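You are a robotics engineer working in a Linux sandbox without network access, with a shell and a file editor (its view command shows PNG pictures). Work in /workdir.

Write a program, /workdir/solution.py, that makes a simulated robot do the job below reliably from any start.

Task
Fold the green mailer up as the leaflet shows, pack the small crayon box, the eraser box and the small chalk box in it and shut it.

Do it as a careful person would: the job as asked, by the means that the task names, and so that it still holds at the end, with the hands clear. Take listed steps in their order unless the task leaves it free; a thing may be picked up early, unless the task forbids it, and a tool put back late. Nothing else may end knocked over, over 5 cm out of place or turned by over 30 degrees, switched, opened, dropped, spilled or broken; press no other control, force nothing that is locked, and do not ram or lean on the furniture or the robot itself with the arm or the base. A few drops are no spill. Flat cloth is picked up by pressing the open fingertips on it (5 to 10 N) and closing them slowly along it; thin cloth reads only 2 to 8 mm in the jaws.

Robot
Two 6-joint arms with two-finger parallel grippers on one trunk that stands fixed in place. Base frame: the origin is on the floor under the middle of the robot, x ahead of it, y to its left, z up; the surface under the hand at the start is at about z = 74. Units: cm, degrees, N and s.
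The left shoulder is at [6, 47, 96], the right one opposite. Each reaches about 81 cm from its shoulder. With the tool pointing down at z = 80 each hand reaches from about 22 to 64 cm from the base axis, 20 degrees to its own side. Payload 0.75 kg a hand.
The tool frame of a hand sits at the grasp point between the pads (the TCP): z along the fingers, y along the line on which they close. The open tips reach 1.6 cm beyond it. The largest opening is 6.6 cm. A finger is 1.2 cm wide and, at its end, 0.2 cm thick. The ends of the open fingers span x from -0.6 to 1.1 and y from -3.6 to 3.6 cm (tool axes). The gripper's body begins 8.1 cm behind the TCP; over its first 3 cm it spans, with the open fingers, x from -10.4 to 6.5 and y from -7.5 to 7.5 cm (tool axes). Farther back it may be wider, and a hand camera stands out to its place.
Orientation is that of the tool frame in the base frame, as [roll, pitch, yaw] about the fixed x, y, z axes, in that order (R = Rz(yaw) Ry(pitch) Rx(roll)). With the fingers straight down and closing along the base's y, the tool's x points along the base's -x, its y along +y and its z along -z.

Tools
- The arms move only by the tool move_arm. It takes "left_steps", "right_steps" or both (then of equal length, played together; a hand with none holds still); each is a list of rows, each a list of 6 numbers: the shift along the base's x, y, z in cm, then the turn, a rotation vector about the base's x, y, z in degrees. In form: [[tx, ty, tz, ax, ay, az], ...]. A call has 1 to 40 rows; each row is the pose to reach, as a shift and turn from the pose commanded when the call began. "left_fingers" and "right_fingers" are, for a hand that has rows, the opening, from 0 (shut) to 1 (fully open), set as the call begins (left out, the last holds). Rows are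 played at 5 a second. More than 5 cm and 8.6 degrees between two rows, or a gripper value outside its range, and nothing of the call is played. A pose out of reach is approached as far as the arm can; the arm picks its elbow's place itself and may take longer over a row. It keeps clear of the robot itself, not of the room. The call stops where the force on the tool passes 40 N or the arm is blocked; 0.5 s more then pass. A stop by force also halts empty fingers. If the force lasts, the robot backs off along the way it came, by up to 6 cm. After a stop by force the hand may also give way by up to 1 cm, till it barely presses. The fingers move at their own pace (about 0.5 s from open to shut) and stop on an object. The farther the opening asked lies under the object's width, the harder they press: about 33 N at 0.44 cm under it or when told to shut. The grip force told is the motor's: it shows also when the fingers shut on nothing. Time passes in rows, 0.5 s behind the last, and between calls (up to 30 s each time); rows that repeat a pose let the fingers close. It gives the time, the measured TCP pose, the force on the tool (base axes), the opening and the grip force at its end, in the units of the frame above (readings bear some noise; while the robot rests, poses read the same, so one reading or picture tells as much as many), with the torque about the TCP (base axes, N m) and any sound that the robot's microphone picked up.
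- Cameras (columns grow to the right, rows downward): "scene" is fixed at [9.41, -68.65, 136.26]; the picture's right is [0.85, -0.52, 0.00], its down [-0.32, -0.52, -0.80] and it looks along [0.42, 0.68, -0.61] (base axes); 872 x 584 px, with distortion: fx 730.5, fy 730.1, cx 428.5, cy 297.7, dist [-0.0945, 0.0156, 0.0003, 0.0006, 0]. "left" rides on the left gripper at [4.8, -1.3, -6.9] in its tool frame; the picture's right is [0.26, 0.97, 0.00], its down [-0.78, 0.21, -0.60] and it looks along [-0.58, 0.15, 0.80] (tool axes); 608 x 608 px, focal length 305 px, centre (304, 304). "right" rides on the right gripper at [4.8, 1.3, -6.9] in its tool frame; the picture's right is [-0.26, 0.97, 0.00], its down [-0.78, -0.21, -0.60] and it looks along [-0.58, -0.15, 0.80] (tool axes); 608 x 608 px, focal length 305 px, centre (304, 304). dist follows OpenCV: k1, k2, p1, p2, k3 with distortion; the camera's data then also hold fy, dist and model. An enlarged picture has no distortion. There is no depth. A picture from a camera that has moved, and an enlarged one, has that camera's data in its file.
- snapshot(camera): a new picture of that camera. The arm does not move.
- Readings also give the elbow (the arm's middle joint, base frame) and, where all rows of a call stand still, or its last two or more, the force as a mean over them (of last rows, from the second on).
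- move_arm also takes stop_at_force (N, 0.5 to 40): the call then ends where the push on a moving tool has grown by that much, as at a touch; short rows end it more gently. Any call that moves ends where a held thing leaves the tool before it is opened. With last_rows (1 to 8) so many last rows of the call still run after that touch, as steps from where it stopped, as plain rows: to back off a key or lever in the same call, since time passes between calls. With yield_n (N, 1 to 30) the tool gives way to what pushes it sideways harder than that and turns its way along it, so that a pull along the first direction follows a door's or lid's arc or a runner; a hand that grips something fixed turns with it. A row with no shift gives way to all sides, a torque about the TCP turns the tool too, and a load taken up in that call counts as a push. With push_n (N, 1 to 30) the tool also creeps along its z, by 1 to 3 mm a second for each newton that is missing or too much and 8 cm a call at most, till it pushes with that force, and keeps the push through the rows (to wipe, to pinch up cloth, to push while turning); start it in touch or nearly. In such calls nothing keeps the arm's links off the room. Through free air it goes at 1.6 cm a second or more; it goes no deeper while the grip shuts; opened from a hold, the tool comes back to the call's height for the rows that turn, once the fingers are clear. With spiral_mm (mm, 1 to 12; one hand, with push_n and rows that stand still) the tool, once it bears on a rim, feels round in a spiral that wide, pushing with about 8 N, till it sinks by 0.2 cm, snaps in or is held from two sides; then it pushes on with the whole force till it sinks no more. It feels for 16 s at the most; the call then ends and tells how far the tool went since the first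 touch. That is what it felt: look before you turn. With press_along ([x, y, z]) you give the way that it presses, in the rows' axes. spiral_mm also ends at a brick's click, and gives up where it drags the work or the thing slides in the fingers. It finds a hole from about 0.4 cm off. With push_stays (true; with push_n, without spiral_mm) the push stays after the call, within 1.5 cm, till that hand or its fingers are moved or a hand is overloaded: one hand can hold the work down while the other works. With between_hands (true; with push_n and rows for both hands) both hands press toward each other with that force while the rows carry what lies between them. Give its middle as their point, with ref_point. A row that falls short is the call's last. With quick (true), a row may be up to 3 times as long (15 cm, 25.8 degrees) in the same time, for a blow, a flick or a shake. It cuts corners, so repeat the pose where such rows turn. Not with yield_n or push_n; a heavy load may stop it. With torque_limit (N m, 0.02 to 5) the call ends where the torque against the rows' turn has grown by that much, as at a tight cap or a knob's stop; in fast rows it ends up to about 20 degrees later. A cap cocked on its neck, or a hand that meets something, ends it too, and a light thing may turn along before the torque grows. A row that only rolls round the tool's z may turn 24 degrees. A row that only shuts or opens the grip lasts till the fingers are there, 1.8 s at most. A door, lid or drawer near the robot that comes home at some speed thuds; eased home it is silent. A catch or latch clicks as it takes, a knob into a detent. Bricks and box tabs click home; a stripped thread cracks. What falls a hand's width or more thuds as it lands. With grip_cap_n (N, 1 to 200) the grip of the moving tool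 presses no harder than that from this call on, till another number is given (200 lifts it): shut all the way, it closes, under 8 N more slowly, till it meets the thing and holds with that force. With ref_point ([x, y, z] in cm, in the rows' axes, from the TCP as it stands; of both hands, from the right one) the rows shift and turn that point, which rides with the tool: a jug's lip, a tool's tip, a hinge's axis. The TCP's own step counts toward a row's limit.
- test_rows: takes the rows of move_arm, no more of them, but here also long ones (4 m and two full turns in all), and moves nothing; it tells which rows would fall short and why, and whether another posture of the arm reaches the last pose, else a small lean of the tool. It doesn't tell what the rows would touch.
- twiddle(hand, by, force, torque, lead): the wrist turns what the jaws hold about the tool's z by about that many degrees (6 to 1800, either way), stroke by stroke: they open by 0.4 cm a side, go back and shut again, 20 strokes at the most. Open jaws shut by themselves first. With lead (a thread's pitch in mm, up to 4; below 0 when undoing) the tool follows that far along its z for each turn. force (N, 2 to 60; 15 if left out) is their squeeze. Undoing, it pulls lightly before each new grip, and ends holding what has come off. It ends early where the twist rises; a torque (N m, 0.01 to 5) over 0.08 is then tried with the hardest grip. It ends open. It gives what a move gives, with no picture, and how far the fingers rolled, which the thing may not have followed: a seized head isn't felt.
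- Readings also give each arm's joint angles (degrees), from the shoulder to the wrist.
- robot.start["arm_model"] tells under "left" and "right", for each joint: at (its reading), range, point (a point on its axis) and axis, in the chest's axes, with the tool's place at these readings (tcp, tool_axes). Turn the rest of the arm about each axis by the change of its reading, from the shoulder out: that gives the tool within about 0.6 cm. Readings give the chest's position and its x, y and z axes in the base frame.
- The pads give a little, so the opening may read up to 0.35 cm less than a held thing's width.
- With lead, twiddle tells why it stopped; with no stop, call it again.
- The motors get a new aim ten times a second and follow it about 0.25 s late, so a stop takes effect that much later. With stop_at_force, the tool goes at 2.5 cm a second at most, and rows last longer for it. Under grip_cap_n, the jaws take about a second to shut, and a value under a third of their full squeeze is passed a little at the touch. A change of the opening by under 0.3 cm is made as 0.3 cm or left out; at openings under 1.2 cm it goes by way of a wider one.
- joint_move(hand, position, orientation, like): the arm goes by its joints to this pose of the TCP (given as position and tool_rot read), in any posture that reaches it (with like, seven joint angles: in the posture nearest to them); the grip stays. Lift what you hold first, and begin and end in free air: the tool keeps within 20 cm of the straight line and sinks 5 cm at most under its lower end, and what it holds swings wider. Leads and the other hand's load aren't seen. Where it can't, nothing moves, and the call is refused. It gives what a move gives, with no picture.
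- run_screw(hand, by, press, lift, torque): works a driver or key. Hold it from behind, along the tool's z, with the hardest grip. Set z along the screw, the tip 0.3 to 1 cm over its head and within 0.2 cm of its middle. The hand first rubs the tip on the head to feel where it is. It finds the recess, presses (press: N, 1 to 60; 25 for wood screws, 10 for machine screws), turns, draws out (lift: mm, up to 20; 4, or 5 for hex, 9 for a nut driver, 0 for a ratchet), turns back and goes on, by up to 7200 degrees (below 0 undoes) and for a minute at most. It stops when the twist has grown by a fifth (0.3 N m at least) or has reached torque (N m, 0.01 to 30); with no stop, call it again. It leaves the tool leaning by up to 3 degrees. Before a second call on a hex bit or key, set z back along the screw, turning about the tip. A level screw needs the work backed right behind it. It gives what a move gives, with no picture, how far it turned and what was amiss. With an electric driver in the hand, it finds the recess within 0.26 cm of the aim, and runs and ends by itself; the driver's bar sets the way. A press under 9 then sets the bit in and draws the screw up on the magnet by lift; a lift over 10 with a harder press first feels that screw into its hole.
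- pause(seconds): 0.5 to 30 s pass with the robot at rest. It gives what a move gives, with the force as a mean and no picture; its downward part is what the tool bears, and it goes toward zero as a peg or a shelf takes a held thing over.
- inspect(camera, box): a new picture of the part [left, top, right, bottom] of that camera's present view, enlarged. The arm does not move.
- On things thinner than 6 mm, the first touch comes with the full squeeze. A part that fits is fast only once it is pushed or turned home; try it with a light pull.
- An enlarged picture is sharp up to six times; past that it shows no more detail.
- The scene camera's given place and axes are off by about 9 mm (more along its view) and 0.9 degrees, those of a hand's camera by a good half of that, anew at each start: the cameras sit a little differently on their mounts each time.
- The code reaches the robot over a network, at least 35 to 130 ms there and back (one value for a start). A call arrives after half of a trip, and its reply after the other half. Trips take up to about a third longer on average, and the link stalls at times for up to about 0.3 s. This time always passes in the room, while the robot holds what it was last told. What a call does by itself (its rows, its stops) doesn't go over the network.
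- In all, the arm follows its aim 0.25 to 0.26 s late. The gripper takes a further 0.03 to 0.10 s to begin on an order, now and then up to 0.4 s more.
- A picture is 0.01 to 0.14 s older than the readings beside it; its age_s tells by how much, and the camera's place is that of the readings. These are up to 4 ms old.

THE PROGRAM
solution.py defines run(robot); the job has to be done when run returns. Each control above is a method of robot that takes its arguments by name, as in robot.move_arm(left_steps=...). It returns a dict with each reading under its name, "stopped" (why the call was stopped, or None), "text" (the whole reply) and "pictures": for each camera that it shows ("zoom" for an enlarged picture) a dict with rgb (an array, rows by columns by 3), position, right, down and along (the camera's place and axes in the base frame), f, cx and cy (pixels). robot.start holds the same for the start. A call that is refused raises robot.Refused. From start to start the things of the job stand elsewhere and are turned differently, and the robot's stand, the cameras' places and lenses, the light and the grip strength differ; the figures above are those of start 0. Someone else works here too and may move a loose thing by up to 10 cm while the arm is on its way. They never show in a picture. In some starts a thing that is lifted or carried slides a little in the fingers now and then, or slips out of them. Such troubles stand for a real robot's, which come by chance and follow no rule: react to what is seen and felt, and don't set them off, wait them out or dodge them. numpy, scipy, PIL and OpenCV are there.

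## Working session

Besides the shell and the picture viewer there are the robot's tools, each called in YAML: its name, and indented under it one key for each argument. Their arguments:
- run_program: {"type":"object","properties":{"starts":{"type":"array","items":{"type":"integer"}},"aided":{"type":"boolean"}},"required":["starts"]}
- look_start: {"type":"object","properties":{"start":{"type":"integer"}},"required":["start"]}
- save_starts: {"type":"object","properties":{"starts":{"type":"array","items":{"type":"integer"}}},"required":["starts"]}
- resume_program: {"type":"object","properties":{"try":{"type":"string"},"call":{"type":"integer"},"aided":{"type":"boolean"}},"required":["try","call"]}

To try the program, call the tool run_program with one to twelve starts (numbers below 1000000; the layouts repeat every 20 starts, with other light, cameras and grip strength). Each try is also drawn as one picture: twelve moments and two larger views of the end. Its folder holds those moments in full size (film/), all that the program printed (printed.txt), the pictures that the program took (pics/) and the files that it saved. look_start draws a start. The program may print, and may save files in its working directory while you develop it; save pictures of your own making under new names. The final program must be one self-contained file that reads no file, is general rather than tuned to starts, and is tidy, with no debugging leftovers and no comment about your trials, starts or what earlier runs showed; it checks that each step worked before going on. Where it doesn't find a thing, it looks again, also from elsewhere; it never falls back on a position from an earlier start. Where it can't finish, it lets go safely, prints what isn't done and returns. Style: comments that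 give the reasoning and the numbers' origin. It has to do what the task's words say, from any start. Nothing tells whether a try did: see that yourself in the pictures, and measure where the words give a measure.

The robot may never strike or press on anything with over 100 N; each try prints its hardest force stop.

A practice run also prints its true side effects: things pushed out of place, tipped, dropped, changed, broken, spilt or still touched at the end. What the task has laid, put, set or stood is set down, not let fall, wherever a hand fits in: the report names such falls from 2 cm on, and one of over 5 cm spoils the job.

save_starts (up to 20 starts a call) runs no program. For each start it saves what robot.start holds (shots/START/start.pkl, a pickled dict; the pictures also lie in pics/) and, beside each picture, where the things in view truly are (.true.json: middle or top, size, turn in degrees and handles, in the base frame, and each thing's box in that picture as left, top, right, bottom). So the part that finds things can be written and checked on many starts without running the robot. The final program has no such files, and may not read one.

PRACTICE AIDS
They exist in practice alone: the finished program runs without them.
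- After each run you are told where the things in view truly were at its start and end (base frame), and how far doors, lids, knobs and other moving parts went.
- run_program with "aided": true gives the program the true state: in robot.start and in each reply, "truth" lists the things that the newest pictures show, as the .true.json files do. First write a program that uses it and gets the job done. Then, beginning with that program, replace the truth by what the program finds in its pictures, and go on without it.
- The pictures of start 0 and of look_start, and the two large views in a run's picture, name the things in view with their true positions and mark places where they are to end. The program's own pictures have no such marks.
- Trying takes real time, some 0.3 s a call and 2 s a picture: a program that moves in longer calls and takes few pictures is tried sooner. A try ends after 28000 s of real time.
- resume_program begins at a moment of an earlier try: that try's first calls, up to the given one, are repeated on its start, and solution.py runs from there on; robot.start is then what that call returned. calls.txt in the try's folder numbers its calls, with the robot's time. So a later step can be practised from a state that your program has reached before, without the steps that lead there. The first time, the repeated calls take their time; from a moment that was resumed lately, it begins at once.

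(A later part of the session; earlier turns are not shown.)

```bash
cd /workdir; cat src/a_geometry.py src/b_mailer.py src/d_hands.py src/e_rig.py
```

```text
import cv2
import numpy as np
from scipy.ndimage import map_coordinates
from scipy.optimize import least_squares

# ----------------------------------------------------------------------------------------------
# Poses (cm, degrees) and the arms' kinematics
# ----------------------------------------------------------------------------------------------

TABLE = 74.0
SIDE = {"left": 1, "right": -1}
OTHER = {"left": "right", "right": "left"}
FULL_OPENING = 6.6


def vec(*x):
    return np.array(x, float)


def unit(v):
    v = np.asarray(v, float)
    return v / (np.linalg.norm(v) + 1e-12)


def rot(v):
    return cv2.Rodrigues(np.radians(np.asarray(v, float)))[0]


def rotvec(R):
    """Rotation vector in degrees (OpenCV's own rounds small turns to nothing)."""
    v = vec(R[2, 1] - R[1, 2], R[0, 2] - R[2, 0], R[1, 0] - R[0, 1]) / 2
    s, c = np.linalg.norm(v), (np.trace(R) - 1) / 2
    if c < -0.99:
        return np.degrees(cv2.Rodrigues(R)[0].ravel())
    return np.degrees(v * (np.arctan2(s, c) / s if s > 1e-9 else 1.0))


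def rx(a):
    return rot([a, 0, 0])


def ry(a):
    return rot([0, a, 0])


def rz(a):
    return rot([0, 0, a])


def wrap(a):
    return (a + 180) % 360 - 180


def sin(a):
    return np.sin(np.radians(a))


def cos(a):
    return np.cos(np.radians(a))


class Pose:
    """A place p and axes R; `a @ b` chains poses, `a(points)` carries points over."""

    def __init__(self, p=(0, 0, 0), R=None):
        self.p = np.array(p, float)
        self.R = np.eye(3) if R is None else R

    def __matmul__(self, other):
        return Pose(self.p + self.R @ other.p, self.R @ other.R)

    def __call__(self, points):
        return np.asarray(points, float) @ self.R.T + self.p

    def inv(self):
        return Pose(-self.R.T @ self.p, self.R.T)

    def shifted(self, *d):
        return Pose(self.p + np.ravel(d), self.R)

    def toward(self, other, t):
        return Pose(self.p + t * (other.p - self.p), rot(t * rotvec(other.R @ self.R.T)) @ self.R)

    def gap(self, other):
        return np.linalg.norm(other.p - self.p), np.linalg.norm(rotvec(other.R @ self.R.T))

    @property
    def yaw(self):
        return np.degrees(np.arctan2(self.R[1, 0], self.R[0, 0]))


def nudge(x):
    return Pose(x[:3], rot(x[3:6]))


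DOWN = np.diag([-1.0, 1.0, -1.0])

# Link lengths and joint ranges are those of robot.start["arm_model"]: the upper arm goes 30 cm up
# and 6 cm ahead, the forearm is 30 cm long, the TCP lies 20 cm beyond the wrist.
UPPER_ARM = vec(6, 0, 30)
FOREARM, HAND = 30.0, 20.0
TOOL_AXES = ry(90)


def shoulder(side):
    return vec(6, 47 * SIDE[side], 96)


def forward(side, q):
    """TCP pose for the six joint angles; the left arm's yaw and roll joints are mirrored."""
    m = -SIDE[side]
    R = rz(m * q[0]) @ ry(q[1])
    p = shoulder(side) + R @ UPPER_ARM
    R = R @ ry(q[2] - 90) @ rx(m * q[3])
    p = p + R[:, 0] * FOREARM
    R = R @ ry(q[4]) @ rx(m * q[5])
    return Pose(p + R[:, 0] * HAND, R @ TOOL_AXES)


def wrist_distance(side, pose):
    return np.linalg.norm(pose.p - HAND * pose.R[:, 2] - shoulder(side))


def inverse(side, pose):
    """Joint angles for a TCP pose, elbow up and wrist bent downward; stretched if out of reach."""
    m = -SIDE[side]
    w = pose.p - HAND * pose.R[:, 2] - shoulder(side)
    a, d = np.linalg.norm(UPPER_ARM), np.linalg.norm(w)
    crank = np.degrees(np.arctan2(UPPER_ARM[0], UPPER_ARM[2]))
    at_shoulder = np.degrees(np.arccos(np.clip((a * a + d * d - FOREARM ** 2) / (2 * a * d), -1, 1)))
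    at_elbow = np.degrees(np.arccos(np.clip((a * a + FOREARM ** 2 - d * d) / (2 * a * FOREARM), -1, 1)))
    q0 = np.degrees(np.arctan2(w[1], w[0]))
    q1 = 90 - np.degrees(np.arctan2(w[2], np.hypot(w[0], w[1]))) - at_shoulder - crank
    q2 = 180 - at_elbow + crank
    W = (rz(q0) @ ry(q1 + q2 - 90)).T @ pose.R @ TOOL_AXES.T
    q3, q4, q5 = np.degrees([np.arctan2(W[1, 0], -W[2, 0]), np.arccos(np.clip(W[0, 0], -1, 1)),
                             np.arctan2(W[0, 1], W[0, 2])])
    return vec(m * q0, q1, q2, m * q3, q4, m * q5)
from a_geometry import *

# ----------------------------------------------------------------------------------------------
# The mailer: rigid panels on creases
# ----------------------------------------------------------------------------------------------
# The die cut was measured on rectified pictures of the flat blank. Mailer axes: origin in the
# middle of the bottom, x to the right, y toward the lid, z up. L and R are the sides x < 0, x > 0.

CARD = 0.28


def die_cut():
    panels = {}

    def add(name, parent, pivot, axis, outline):
        a = np.array(outline, float)
        if np.sum(a[:, 0] * np.roll(a[:, 1], -1) - a[:, 1] * np.roll(a[:, 0], -1)) < 0:
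            a = a[::-1]
        panels[name] = dict(parent=parent, pivot=vec(*pivot, 0), axis=vec(*axis, 0), outline=a)

    def both(half):
        return half + [(-x, y) for x, y in half[::-1] if x]

    add("bottom", None, (0, 0), (1, 0), both([(9.3, -5.15), (9.3, 5.15)]))
    add("front", "bottom", (0, -5.15), (-1, 0),
        both([(0, -9.78), (0.6, -9.93), (1.0, -10.35), (1.12, -10.84), (9.0, -10.84), (9.0, -5.15)]))
    add("back", "bottom", (0, 5.15), (1, 0), both([(9.0, 5.15), (9.0, 10.96)]))
    add("lid", "back", (0, 10.96), (1, 0), both([(8.26, 10.96), (8.26, 20.93)]))
    add("tuck", "lid", (0, 20.93), (1, 0),
        both([(7.78, 20.93), (7.78, 23.9), (7.62, 24.7), (7.2, 25.38), (6.48, 25.9), (5.65, 26.07)]))
    ear = [(9.0, 5.47), (13.33, 5.47), (13.73, 5.9), (13.73, 9.08), (11.27, 10.52), (9.0, 10.66)]
    wing = [(8.26, 11.24), (9.0, 11.33), (9.82, 11.67), (10.56, 12.18), (11.51, 13.11), (12.56, 14.51),
            (13.14, 15.47), (13.14, 18.5), (8.26, 20.25)]
    for end, s in (("L", -1), ("R", 1)):
        for name, parent, outline in (
                ("earF", "front", [(x, -y) for x, y in ear]),
                ("earB", "back", ear),
                ("outer", "bottom", [(9.3, -5.15), (10, -5.27), (15.14, -5.27), (15.14, 5.27), (10, 5.27), (9.3, 5.15)]),
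                ("top", "outer" + end, [(15.14, -4.85), (15.81, -4.83), (15.81, 4.83), (15.14, 4.85)]),
                ("inner", "top" + end, [(15.81, -4.83), (21.35, -4.54), (21.35, 4.54), (15.81, 4.83)]),
                ("wing", "lid", wing)):
            add(name + end, parent, (s * outline[0][0], 0), (0, -s), [(s * x, y) for x, y in outline])
    return panels


PANELS = die_cut()
NAMES = list(PANELS)


def folded(angles):
    """For each panel, the pose that takes its flat coordinates to the mailer's at these crease angles."""
    poses = {}
    for name, panel in PANELS.items():
        R = rot(panel["axis"] * angles.get(name, 0.0))
        turn = Pose(panel["pivot"] - R @ panel["pivot"], R)
        poses[name] = poses[panel["parent"]] @ turn if panel["parent"] else turn
    return poses


def within(outline, xy):
    x, y = xy[:, :1], xy[:, 1:2]
    a, b = outline, np.roll(outline, -1, 0)
    crossing = (b[:, 0] - a[:, 0]) * (y - a[:, 1]) / (b[:, 1] - a[:, 1] + 1e-12) + a[:, 0]
    return (((a[:, 1] > y) != (b[:, 1] > y)) & (x < crossing)).sum(1) % 2 == 1


def ray_hits(poses, eye, rays):
    """How far along each ray (1 = its end) each panel is met; inf where it is missed."""
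    hits = np.full((len(rays), len(NAMES)), np.inf)
    for i, name in enumerate(NAMES):
        o, d = poses[name].inv()(eye), rays @ poses[name].R
        s = -o[2] / np.where(np.abs(d[:, 2]) < 1e-9, 1e-9, d[:, 2])
        met = (s > 0) & within(PANELS[name]["outline"], o[:2] + s[:, None] * d[:, :2])
        hits[met, i] = s[met]
    return hits


def edge_samples(step):
    """Rows of (panel number, x, y, direction) along all panel edges."""
    rows = []
    for i, name in enumerate(NAMES):
        a = PANELS[name]["outline"]
        for p, q in zip(a, np.roll(a, -1, 0)):
            n = int(round(np.linalg.norm(q - p) / step))
            rows += [[i, *(p + (q - p) * (k + 0.5) / n), *unit(q - p)] for k in range(n)]
    return np.array(rows)


def carried_by():
    """[i, j] is true where crease j moves panel i."""
    table = np.zeros((len(NAMES), len(NAMES)), bool)
    for i, name in enumerate(NAMES):
        while PANELS[name]["parent"]:
            table[i, NAMES.index(name)] = True
            name = PANELS[name]["parent"]
    return table


EDGES = edge_samples(0.4)
CARRIED = carried_by()
from c_vision import *

# ----------------------------------------------------------------------------------------------
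# The hands: where they truly are, and how to get them where they should be
# ----------------------------------------------------------------------------------------------
# All planning is done for the "tip" pose: the tool's axes, with the origin in the middle between
# the very ends of the fingers.

NOMINAL_TIP = Pose((0.35, 0, 1.7))

# Standard deviations of what differs anew at each start: joint zeros (degrees), the arm's foot and
# the camera's mount (cm, degrees).
ERROR_SPREAD = np.r_[[1.0, 1.0, 1.0, 2.5, 2.5, 3.0], [0.6] * 3, [0.4] * 3, [0.6] * 3, [0.6] * 3]


def give(side, q):
    """How far each joint sags under the arm's weight, and how far friction makes it trail its command
    (degrees; fitted to commands and readings). The shoulder's grow with the arm's overhang."""
    overhang = np.linalg.norm((forward(side, q)((0, 0, -11)) - shoulder(side))[:2]) / 50
    return vec(0, 1.4 * overhang, 0.41, 0, 0, 0), vec(0.34, 0.06 + 0.7 * overhang, 0.46, 0.13, 0.1, 0.32)


class Hand:
    """Commands lead the joints by what they sag and trail. The commanded pose, which the robot doesn't
    tell, and a factor on the friction are learnt from the readings."""

    def __init__(self, side, reply):
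        self.side = side
        self.errors = np.zeros(len(ERROR_SPREAD))
        self.take(reply)
        self.mount = self.reading.inv() @ View(reply["pictures"][side]).pose
        self.tip_in_camera = self.mount.inv() @ NOMINAL_TIP
        self.friction = 1.0
        self.doubt = np.diag([0] * 6 + [0.2]) ** 2
        self.halted()

    def take(self, reply):
        roll, pitch, yaw = reply[self.side + "_tool_rot"]
        self.reading = Pose(reply[self.side + "_position"], rz(yaw) @ ry(pitch) @ rx(roll))
        self.joints = inverse(self.side, self.reading)
        self.opening = reply[self.side + "_grip_width"]
        self.force = vec(*reply.get(self.side + "_mean force", reply[self.side + "_force"]))

    def foot(self, errors):
        at = Pose(shoulder(self.side))
        return at @ nudge(errors[6:12]) @ at.inv()

    def camera_at(self, joints, errors=None):
        e = self.errors if errors is None else errors
        return self.foot(e) @ forward(self.side, joints + e[:6]) @ self.mount @ nudge(e[12:])

    @property
    def tip(self):
        return self.camera_at(self.joints) @ self.tip_in_camera

    def tool_for(self, tip):
        return self.foot(self.errors).inv() @ tip @ (self.mount @ nudge(self.errors[12:]) @ self.tip_in_camera).inv()

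    def joints_for(self, tip):
        return inverse(self.side, self.tool_for(tip)) - self.errors[:6]

    def swing(self, start, goal):
        """Waypoints on the way that the joints take by themselves: it turns the wrist the way that it can."""
        a, b = self.joints_for(start), self.joints_for(goal)
        n = 1 + int(np.abs(b - a).max() / 30)
        return [Pose(start.toward(goal, k / n).p, (self.camera_at(a + (b - a) * k / n) @ self.tip_in_camera).R)
                for k in range(1, n + 1)]

    def reaches(self, tip):
        """Short of the stretched elbow (60.6 cm), of the straight wrist and of the rolls' stops."""
        q = self.joints_for(tip)
        return wrist_distance(self.side, self.tool_for(tip)) < 59 and q[1] < 66 and 12 < q[4] < 122 and max(abs(q[3]), abs(q[5])) < 170

    def rows(self, tips):
        """The rows of a call that takes the tip through `tips`, which count as commanded from now on."""
        before, first, rows = self.joints_for(self.aim), self.command, []
        for tip in tips:
            q = self.joints_for(tip)
            sag, play = give(self.side, q)
            self.lead = np.clip(self.lead + (q - before) / 0.08, -1, 1)
            self.command = forward(self.side, q - sag + self.lead * play * self.friction)
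            rows.append([*map(float, self.command.p - first.p), *map(float, rotvec(self.command.R @ first.R.T))])
            before = q
        way = vec(1, 0.3) @ self.aim.gap(tips[-1])
        self.doubt += np.diag(vec(1, 1, 1.5, 2, 2, 2, 0.2) * (0.025 + 0.002 * way)) ** 2
        self.aim = tips[-1]
        return rows

    def learn(self):
        """At rest in free air: a Kalman step on how far the reading is from the expected one."""
        def apart(a, b):
            return np.r_[a.p - b.p, rotvec(b.R.T @ a.R)]

        q = self.joints_for(self.aim)
        sag, play = give(self.side, q)
        expected = forward(self.side, q)
        H = np.c_[np.eye(6), apart(forward(self.side, q - np.trunc(self.lead) * play), expected)]
        gain = self.doubt @ H.T @ np.linalg.inv(H @ self.doubt @ H.T + np.diag([0.07] * 3 + [0.25] * 3) ** 2)
        x = gain @ apart(self.reading, expected)
        self.doubt -= gain @ H @ self.doubt
        self.command = Pose(self.command.p + x[:3], self.command.R @ rot(x[3:6]))
        self.friction = np.clip(self.friction + x[6], 0.5, 1.6)
        self.aim = self.tip

    def halted(self):
        """After a stop the command is anchored anew, about where the hand has got to."""
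        self.command, self.aim, self.lead = self.reading, self.tip, np.zeros(6)
        self.doubt += np.diag([0.7] * 3 + [1.0] * 3 + [0]) ** 2


def calibrate(hands, sightings, blank):
    """Least squares for both arms' errors and the blank's pose. A sighting is (side, joint readings,
    the camera's pose over the blank as the picture gives it, weights of that pose)."""
    n = len(ERROR_SPREAD)
    sides = list(hands)

    def split(x):
        return {s: x[3 + i * n:3 + (i + 1) * n] for i, s in enumerate(sides)}

    def misfit(x):
        errors, over = split(x), on_table(*x[:3]).inv()
        out = [e / ERROR_SPREAD for e in errors.values()]
        for side, joints, seen, weights in sightings:
            camera = over @ hands[side].camera_at(joints, errors[side])
            out.append(weights @ np.r_[camera.p - seen.p, rotvec(camera.R @ seen.R.T)])
        return np.concatenate(out)

    start = np.r_[blank.p[:2], blank.yaw, np.concatenate([hands[s].errors for s in sides])]
    result = least_squares(misfit, start, loss="soft_l1", f_scale=2.0, max_nfev=25)
    for side, errors in split(result.x).items():
        hands[side].errors = errors
    return on_table(*result.x[:3]), result.fun[2 * n:].reshape(-1, 6)
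from d_hands import *

# ----------------------------------------------------------------------------------------------
# Moving and looking
# ----------------------------------------------------------------------------------------------


class Trouble(Exception):
    """A step did not work."""


def attitude(along, camera_side):
    """Tool axes with the fingers pointing `along` and the hand's camera toward `camera_side`."""
    z = unit(along)
    x = unit(np.asarray(camera_side, float) - z * (z @ np.asarray(camera_side, float)))
    return np.c_[x, np.cross(z, x), z]


def strides(length, step, first, last):
    """Shares of a leg done after each row. A path ends slowly, or the joints would coast on."""
    for n in range(1, 1000):
        k = np.arange(n)
        d = np.min([np.full(n, step), 1.2 + 1.2 * k if first else k + step, 0.35 + 0.7 * k[::-1] if last else k + step], 0)
        if d.sum() >= length:
            return np.cumsum(d) / d.sum()


class Rig:
    def __init__(self, robot):
        self.robot = robot
        self.hands = {side: Hand(side, robot.start) for side in SIDE}
        self.heard = ""

    def call(self, name, **arguments):
        reply = getattr(self.robot, name)(**arguments)
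        if "left_position" in reply:
            for hand in self.hands.values():
                hand.take(reply)
        self.heard += "".join(line for line in reply.get("text", "").splitlines() if line.startswith("heard"))
        return reply

    def move(self, paths, fingers=None, step=4.0, free=False, rest=0, **options):
        """Takes the hands' tips through their waypoints ({side: [poses]}, equally many) at `step` cm a
        row, then lets `rest` rows pass. `free` says that they end touching nothing. False if stopped."""
        self.robot.save()
        paths = {s: [self.hands[s].aim] + (p if isinstance(p, list) else [p]) for s, p in paths.items()}
        tips = {s: [] for s in paths}
        legs = len(next(iter(paths.values()))) - 1
        for k in range(legs):
            # A row may go 5 cm or turn 8.6 degrees.
            length = np.max([p[k].gap(p[k + 1]) * vec(1, 5 / 8.6) for p in paths.values()])
            for s, p in paths.items():
                tips[s] += [p[k].toward(p[k + 1], t) for t in strides(length, step, k == 0, k == legs - 1)]
        tips = {s: t + t[-1:] * rest for s, t in tips.items()}
        grips = {s + "_fingers": float(np.clip(w / FULL_OPENING, 0, 1)) for s, w in (fingers or {}).items()}
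        for i in range(0, len(next(iter(tips.values()))), 40):
            rows = {s + "_steps": self.hands[s].rows(t[i:i + 40]) for s, t in tips.items()}
            reply = self.call("move_arm", **rows, **grips, **options)
            if reply["stopped"] or "out of reach" in reply["text"]:
                for s in SIDE if reply["stopped"] else paths:
                    self.hands[s].halted()
                return False
        for s in paths if free is True else free or ():
            self.hands[s].learn()
        return True

    def settle(self, goals, within=0.08, **options):
        """Moves in free air, and corrects till the readings put each tip that near its goal."""
        for _ in range(4):
            if not self.move(goals, free=True, **options):
                return False
            goals = {s: p[-1] if isinstance(p, list) else p for s, p in goals.items()}
            goals = {s: p for s, p in goals.items() if self.hands[s].tip.gap(p)[0] > within}
            options = {}
            if not goals:
                break
        return True

    def view(self, camera):
        view = View(self.call("snapshot", camera=camera)["pictures"][camera])
        if camera in self.hands:
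            hand = self.hands[camera]
            view.pose = hand.camera_at(hand.joints)
        return view
```

```bash
cd /workdir; cat src/g_work.py src/h_fold.py src/i_sides.py src/k_close.py dev/ex.py
```

```text
from f_survey import *

# ----------------------------------------------------------------------------------------------
# Working on the mailer: all poses from here on are in the mailer's axes
# ----------------------------------------------------------------------------------------------

# Fingers straight down, named by the side that the hand's camera is on.
CAM_LEFT, CAM_FRONT, CAM_RIGHT, CAM_BACK = (rz(a) @ DOWN for a in (0, 90, 180, -90))


def finger_at(point, R, opening, outward):
    """Tip pose that puts the inner edge of one fingertip on `point`: that of the finger on the `outward` side."""
    y = R[:, 1] * np.sign(R[:, 1] @ np.asarray(outward, float))
    return Pose(np.asarray(point, float) - y * opening / 2, R)


def swung(name, angle):
    """The pose of a panel that is turned on its crease, all others lying flat."""
    return folded({name: angle})[name]


class Work(Rig):
    def __init__(self, robot):
        super().__init__(robot)
        self.box, self.angles = None, {}

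    def go(self, paths, fingers=None, **options):
        paths = {s: [self.box @ p for p in (path if isinstance(path, list) else [path])] for s, path in paths.items()}
        return self.move(paths, fingers, **options)

    def swing(self, side, start, goal):
        return [self.box.inv() @ p for p in self.hands[side].swing(self.box @ start, self.box @ goal)]

    def via(self, side, home, goal):
        """Waypoints to `goal` that do all turning at the place `home`."""
        start = Pose(home, self.at(side).R)
        return [start] + self.swing(side, start, Pose(home, goal.R)) + [goal]

    def at(self, side):
        return self.box.inv() @ self.hands[side].aim

    def look(self, cameras, creases=None, doubt=(0.6, 2.0)):
        views = [self.view(c) for c in cameras]
        fit = Fit(views, self.box, self.angles, (doubt[0], doubt[0], 0.01, 0.01, 0.01, doubt[1]), (0.1, 0.2), creases)
        log("look", fit.support, fit.expected, "moved", self.box.inv()(fit.pose.p)[:2], wrap(fit.pose.yaw - self.box.yaw), "to", fit.pose.p[:2], fit.pose.yaw,
            {n: (round(fit.angles[n]), round(s, 1)) for n, s in fit.crease_sd.items()})
        self.box, self.angles = on_table(*fit.pose.p[:2], fit.pose.yaw), fit.angles
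        return fit
from g_work import *

# ----------------------------------------------------------------------------------------------
# Ears and side walls: one hand holds the front wall, the other works at its own end
# ----------------------------------------------------------------------------------------------
# Poses are written for the right hand and mirrored for the left.

END = {"left": "L", "right": "R"}


def sided(side, pose):
    if side == "right":
        return pose
    mirror = np.diag([-1.0, 1, 1])
    return Pose(mirror @ pose.p, mirror @ pose.R @ np.diag([1.0, -1, 1]))


def backed(pose, distance):
    return pose @ Pose((0, 0, -distance))


def wall_grip(side, angle, x=3.5, lean=28):
    return sided(side, swung("front", angle) @ Pose((x, -5.15 - 2.6, 0), rx(90) @ ry(lean) @ CAM_LEFT))


def ear_push(side, wall, wall_angle, angle, yaw, lean, height):
    toward, ear = (1, "earBR") if wall == "back" else (-1, "earFR")
    point = folded({wall: wall_angle, ear: angle})[ear]((9 + 3.7, toward * (5.15 + height), -0.55))
    return sided(side, Pose(point, rz(toward * yaw) @ ry(lean) @ CAM_RIGHT))


def side_finger(side, x, z, opening, outward, lean, yaw=0, y=-2.2):
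    return sided(side, finger_at((x, y, z), rz(yaw) @ ry(lean) @ CAM_BACK, opening, (outward, 0, 0)))


def home(side):
    return (20 * -SIDE[side], -3, 11)


def hold(work, side):
    work.go({side: work.via(side, home(side), backed(wall_grip(side, 84), 7))}, {side: 3.0}, free=True)
    work.look([side], {"front": 5, "back": 5})
    work.go({side: wall_grip(side, work.angles["front"])}, step=2, free=True)
    work.go({side: work.at(side)}, {side: 0}, rest=3)
    work.go({side: wall_grip(side, 84).shifted(0, 0, -0.6)}, step=1)
    work.angles["front"] = 84


def let_go(work, side):
    grip = wall_grip(side, 85)
    work.go({side: grip}, step=1)
    work.go({side: [grip, backed(grip, 7), Pose(home(side), grip.R)]}, {side: 3.0}, step=2, free=True)


EAR_PATHS = {"back": (50, 1.3, ((-25, 15), (0, 15), (45, 10), (90, 0), (115, -6), (136, -12))),
             "front": (30, 2.3, ((-25, 10), (0, 10), (45, 5), (90, 0), (115, 0), (134, 0)))}


def fold_ears(work, side):
    for wall, (lean, height, path) in EAR_PATHS.items():
        path = [ear_push(side, wall, work.angles[wall], *k, lean, height) for k in path]
        work.go({side: work.via(side, home(side), backed(path[0], 6)) + path[:1]}, {side: 0}, free=True)
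        work.go({side: path[1:]}, step=1.5, rest=20)
        R_(work, "pushed", "lr")
        work.go({side: path[4:1:-1] + [backed(path[2], 8)]}, step=1.5, free=True)
        R_(work, "back", "lr")
        work.angles["ear" + wall[0].upper() + END[side]] = 76
from h_fold import *


def lid_grip(side, angle):
    lean = 55
    R = attitude((-sin(lean), -cos(lean), 0), (-cos(lean), sin(lean), 0))
    return sided(side, swung("back", angle) @ Pose((7.0, 5.15 + 9, 0), R))


def about(point, R):
    return Pose(point, R) @ Pose(-vec(*point))


def hold_lid(work, side):
    grip = lid_grip(side, 80)
    work.go({side: work.via(side, sided(side, Pose((21, 1, 15))).p, backed(grip, 9))}, {side: 5.5}, free=True)
    work.look([side], {"front": 5, "back": 8})
    work.go({side: grip}, step=2.5, free=True)
    work.go({side: lid_grip(side, 83)}, {side: 0}, rest=3, grip_cap_n=200)
    R_(work, "shut", side[0])
    work.go({side: lid_grip(side, 92).shifted(0, 0, -0.5)}, step=1)
    R_(work, "upright", side[0])
    work.angles["back"] = 89


def leave_lid(work, side):
    grip = lid_grip(side, 88)
    work.go({side: [grip, backed(grip, 9)]}, {side: 4.0}, step=2, free=True)


def under_flap(side, x, z):
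    return sided(side, finger_at((x, -1.5, z), ry(45) @ CAM_FRONT, 5.0, (1, 0, 0)))


def raise_side(work, side):
    holder, end = OTHER[side], END[side]
    work.go({side: work.via(side, home(side), under_flap(side, 24, 8))}, {side: 5.0}, free=True)
    work.look([side], {"front": 5, "back": 3, "lid": 3})
    level = work.at(holder)
    tilted = sided(side, about((-9.3, 0, 0), ry(-9)) @ sided(side, level.shifted(0, 0, 0.5)))
    work.go({holder: tilted, side: under_flap(side, 24.5, 2.6)}, step=1.5)
    R_(work, "tilt", "lr")
    work.go({side: under_flap(side, 19.6, 2.8)}, step=1.5)
    arc = [under_flap(side, 9.3 + 10.3 * cos(a), 10.3 * sin(a)) for a in (22, 38, 55, 72, 88)]
    over = [under_flap(side, 9.3 - 4.55 * sin(a), 5.84 + 4.55 * cos(a)) for a in (15, 30, 45, 60, 75, 92)]
    work.go({holder: level, side: arc[0]}, step=1)
    R_(work, "level", "lr")
    work.go({side: arc[1:] + over}, step=2, rest=20)
    zoom(work, 70, (-9 * SIDE[side], 1, 5))
    R_(work, "over", "lr")
    work.go({side: [over[3], under_flap(side, 9.3, 9.5), under_flap(side, 14, 8), under_flap(side, 19, 8)]}, step=2.5, free=True)
    R_(work, "raised", side[0])
    work.angles.update({"outer" + end: 50, "top" + end: 46, "inner" + end: 5})


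def astride(side, x, z, opening=6.6, lean=0, yaw=0):
    return side_finger(side, x, z, opening, -1, lean, yaw, -1.8)


def roll_side(work, side):
    def at(*place, **turn):
        return astride(side, *place, **turn)

    def on_inner(outer, lean, yaw):
        x, _, z = folded({"outerR": outer, "topR": work.angles["top" + end], "innerR": work.angles["inner" + end]})["innerR"]((19.0, 0, -0.3))
        return at(x, z, lean=lean, yaw=yaw)

    end = END[side]
    rest = work.angles["outer" + end]
    path = [on_inner(rest - 25, 10, -20), on_inner(rest, 10, -12), on_inner(rest / 2 + 48, 5, 0), on_inner(96, 5, 0)]
    work.go({side: work.via(side, home(side), path[0].shifted(-2 * SIDE[side], 0, 2))}, {side: 6.6}, free=True)
    work.go({side: path + [at(5.9, 4.9, lean=6)]}, step=1.5)
    R_(work, "5.2", side[0])
    work.go({side: [at(5.9, 4.6, 3.9, 3), at(6.1, 2.2, 3.9)]}, {side: 3.9}, step=1)
    R_(work, "3.9", side[0])
    work.go({side: at(7.3, 2.5, 2.4)}, {side: 2.4}, step=1)
    R_(work, "2.4", side[0])
    work.heard = ""
    for attempt in range(3):
        work.go({side: at(8.5, 3.6, 0.85)}, {side: 0}, step=0.4, rest=3, grip_cap_n=25)
        R_(work, "shut", side[0])
        work.go({side: at(8.5, 0.8, 0.85)}, step=0.5, rest=2)
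        R_(work, "drag", side[0])
        work.go({side: at(8.3, 2.4, 0.85)}, {side: 1.8}, step=1, rest=2, grip_cap_n=200)
        R_(work, "open", side[0])
        if "click" in work.heard:
            break
    work.go({side: [at(8.5, 7.5, 0.85), at(15, 10, 0.85, 10, -20)]}, {side: 3.0}, free=True)
    zoom(work, 70, (-9 * SIDE[side], 1, 5))
    R_(work, "out", side[0])
    work.angles.update({"outer" + end: 90, "top" + end: 82, "inner" + end: 98, "earF" + end: 90, "earB" + end: 90})


def carry(work, holder, goal):
    """The hand that holds the box slides it to the pose `goal`."""
    grip, box = work.at(holder), work.hands[holder].tip.inv() @ work.box
    work.move({holder: goal @ grip}, step=2)
    box = work.hands[holder].tip @ box
    work.box = on_table(*box.p[:2], box.yaw)
from i_sides import *

SHUT = dict(front=90, back=90, **{n + e: 90 for n in ("earF", "earB", "outer", "top", "inner") for e in "LR"})


def lid_part(name, lid, **angles):
    return folded({"back": 90, "lid": lid, **angles})[name]


def wing_push(side, angle, yaw, lean=42, lid=0):
    point = lid_part("wingR", lid, wingR=angle)((8.26 + 3.8, 10.96 + 5.7, -0.35))
    return sided(side, Pose(point, rz(yaw) @ ry(lean) @ CAM_RIGHT))


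def tuck_grip(side, lid, tuck):
    lean = 75
    R = attitude((-sin(lean), -cos(lean), 0), (-cos(lean), sin(lean), 0))
    return sided(side, lid_part("tuck", lid, tuck=tuck) @ Pose((6.5, 20.93 + 2.8, 0), R))


CAGE = 4.6


def cage(lid, tuck, lean=0, r=3.8, x=0.0):
    """One fingertip lies r down the tuck, the other on the lid, CAGE from it."""
    on_tuck = lid_part("lid", lid).inv()(lid_part("tuck", lid, tuck=tuck)((x, 20.93 + r, -CARD / 2)))
    rise = min(on_tuck[2] + CARD / 2, CAGE)
    on_lid = vec(x, on_tuck[1] - np.sqrt(CAGE ** 2 - rise ** 2), -CARD / 2)
    across = unit(on_tuck - on_lid)
    return lid_part("lid", lid) @ Pose((on_tuck + on_lid) / 2, rot(across * lean) @ attitude(np.cross((1, 0, 0), across), (1, 0, 0)))


def fold_wing(work, side, to=155):
    path = [wing_push(side, a, yaw) for a, yaw in ((-25, 20), (0, 18), (45, 8), (90, -8), (125, -22), (to, -35))]
    work.go({side: work.via(side, sided(side, Pose((22, 4, 17))).p, backed(path[0], 5)) + path[:1]}, {side: 0}, free=True)
    work.go({side: path[1:]}, step=1.5, rest=22)
    R_(work, "pushed", "lr")
    zoom(work, 80, (0, 2, 10))
    work.go({side: [path[4], path[3], wing_push(side, 75, -5), backed(wing_push(side, 75, -5), 8)]}, step=1.5, free=True)
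    R_(work, "back", "lr")
    work.angles["wing" + END[side]] = 92
from dv import *
import importlib
for _f in sorted(glob.glob('/workdir/src/[g-z]_*.py')): globals().update({k:v for k,v in vars(importlib.import_module(os.path.basename(_f)[:-3])).items() if not k.startswith('__')})
def begin(robot,run=None,n=0):
    robot=Dev(robot,n); import atexit; atexit.register(robot.save)
    if run is None:
        rig=Work(robot); Dev.obj=rig; rig.box=survey(rig); robot.save()
    else:
        rig=load(run,n); rig.robot=robot; Dev.obj=rig; rig.__class__=Work
        if not hasattr(rig,'angles'): rig.angles={}
        if not hasattr(rig,'heard'): rig.heard=''
    return rig
def truebox():
    t=tget('green mailer'); return (t['centre'],t['yaw'],t['tilt']) if t else None
def short(n): return n.replace('green mailer ','').replace('left ','L').replace('right ','R').replace(' wall','').replace(' ','_')
def rep(rig,tag,sides=('left','right')):
    s=' | '.join(f"{k[0]} {rig.box.inv()(rig.hands[k].tip.p)} e{rig.box.R.T@(rig.hands[k].tip.p-rig.hands[k].aim.p)} F{(rig.box.R.T@rig.hands[k].force).round(0)} w{rig.hands[k].opening}" for k in sides)
    a=' '.join(f"{short(t['name'])}={t['now']:.0f}" for t in Dev.truth or [] if 'now' in t and abs(t['now'])>0.7)
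    log(tag,s,truebox(),a)
def zoom(rig,half=120,at=(0,0,5)):
    if not hasattr(rig,'scene'): rig.scene=rig.call('snapshot',camera='scene')['pictures']['scene']
    v=View(rig.scene); u,w=v.project(rig.box(at)); u=np.clip(u,half*1.5,872-half*1.5); w=np.clip(w,half,584-half)
    rig.call('inspect',camera='scene',box=[int(u-half*1.5),int(w-half),int(u+half*1.5),int(w+half)])
def ang(name):
    t=tget('green mailer '+name); return t['now'] if t else None
TN={'front':'front wall','back':'back wall','lid':'lid','tuck':'tuck flap'}
for _e,_s in (('L','left'),('R','right')): TN.update({'earF'+_e:_s+' front ear','earB'+_e:_s+' back ear','outer'+_e:_s+' outer wall','top'+_e:_s+' wall top','inner'+_e:_s+' inner wall','wing'+_e:_s+' lid wing'})
def tangs(rig):
    for k,n in TN.items():
        a=ang(n)
        if a is not None: rig.angles[k]=a
def sync(rig,off=(0.3,-0.35)):
    tangs(rig); t=tget('green mailer')
    if t: rig.box=on_table(t['centre'][0]+off[0],t['centre'][1]+off[1],t['yaw'])
def R_(rig,tag,sides='r'):
    ss=[s for s in ('left','right') if s[0] in sides]
    s=' | '.join(f"{k[0]} e{(rig.box.R.T@(rig.hands[k].tip.p-rig.hands[k].aim.p)).round(1)} t{rig.hands[k].tip.gap(rig.hands[k].aim)[1]:.0f} F{(rig.box.R.T@rig.hands[k].force).round(0)} w{rig.hands[k].opening} g{Dev.last[k+'_gripper_force']:.0f}" for k in ss)
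    a=' '.join(f"{k}={ang(n):.0f}" for k,n in TN.items() if ang(n) is not None and abs(ang(n))>1.4)
    t=tget('green mailer'); log(tag,s,(*t['centre'],t['yaw'],t['tilt']) if t else None,a)
builtins.R_=R_; builtins.zoom=zoom
def G(rig,tag,paths,fingers=None,sides=None,**kw):
    ok=rig.go(paths,fingers,**kw)
    if tag: R_(rig,tag,sides or ''.join(s[0] for s in paths))
    if not ok: raise SystemExit('stopped at '+str(tag))
```

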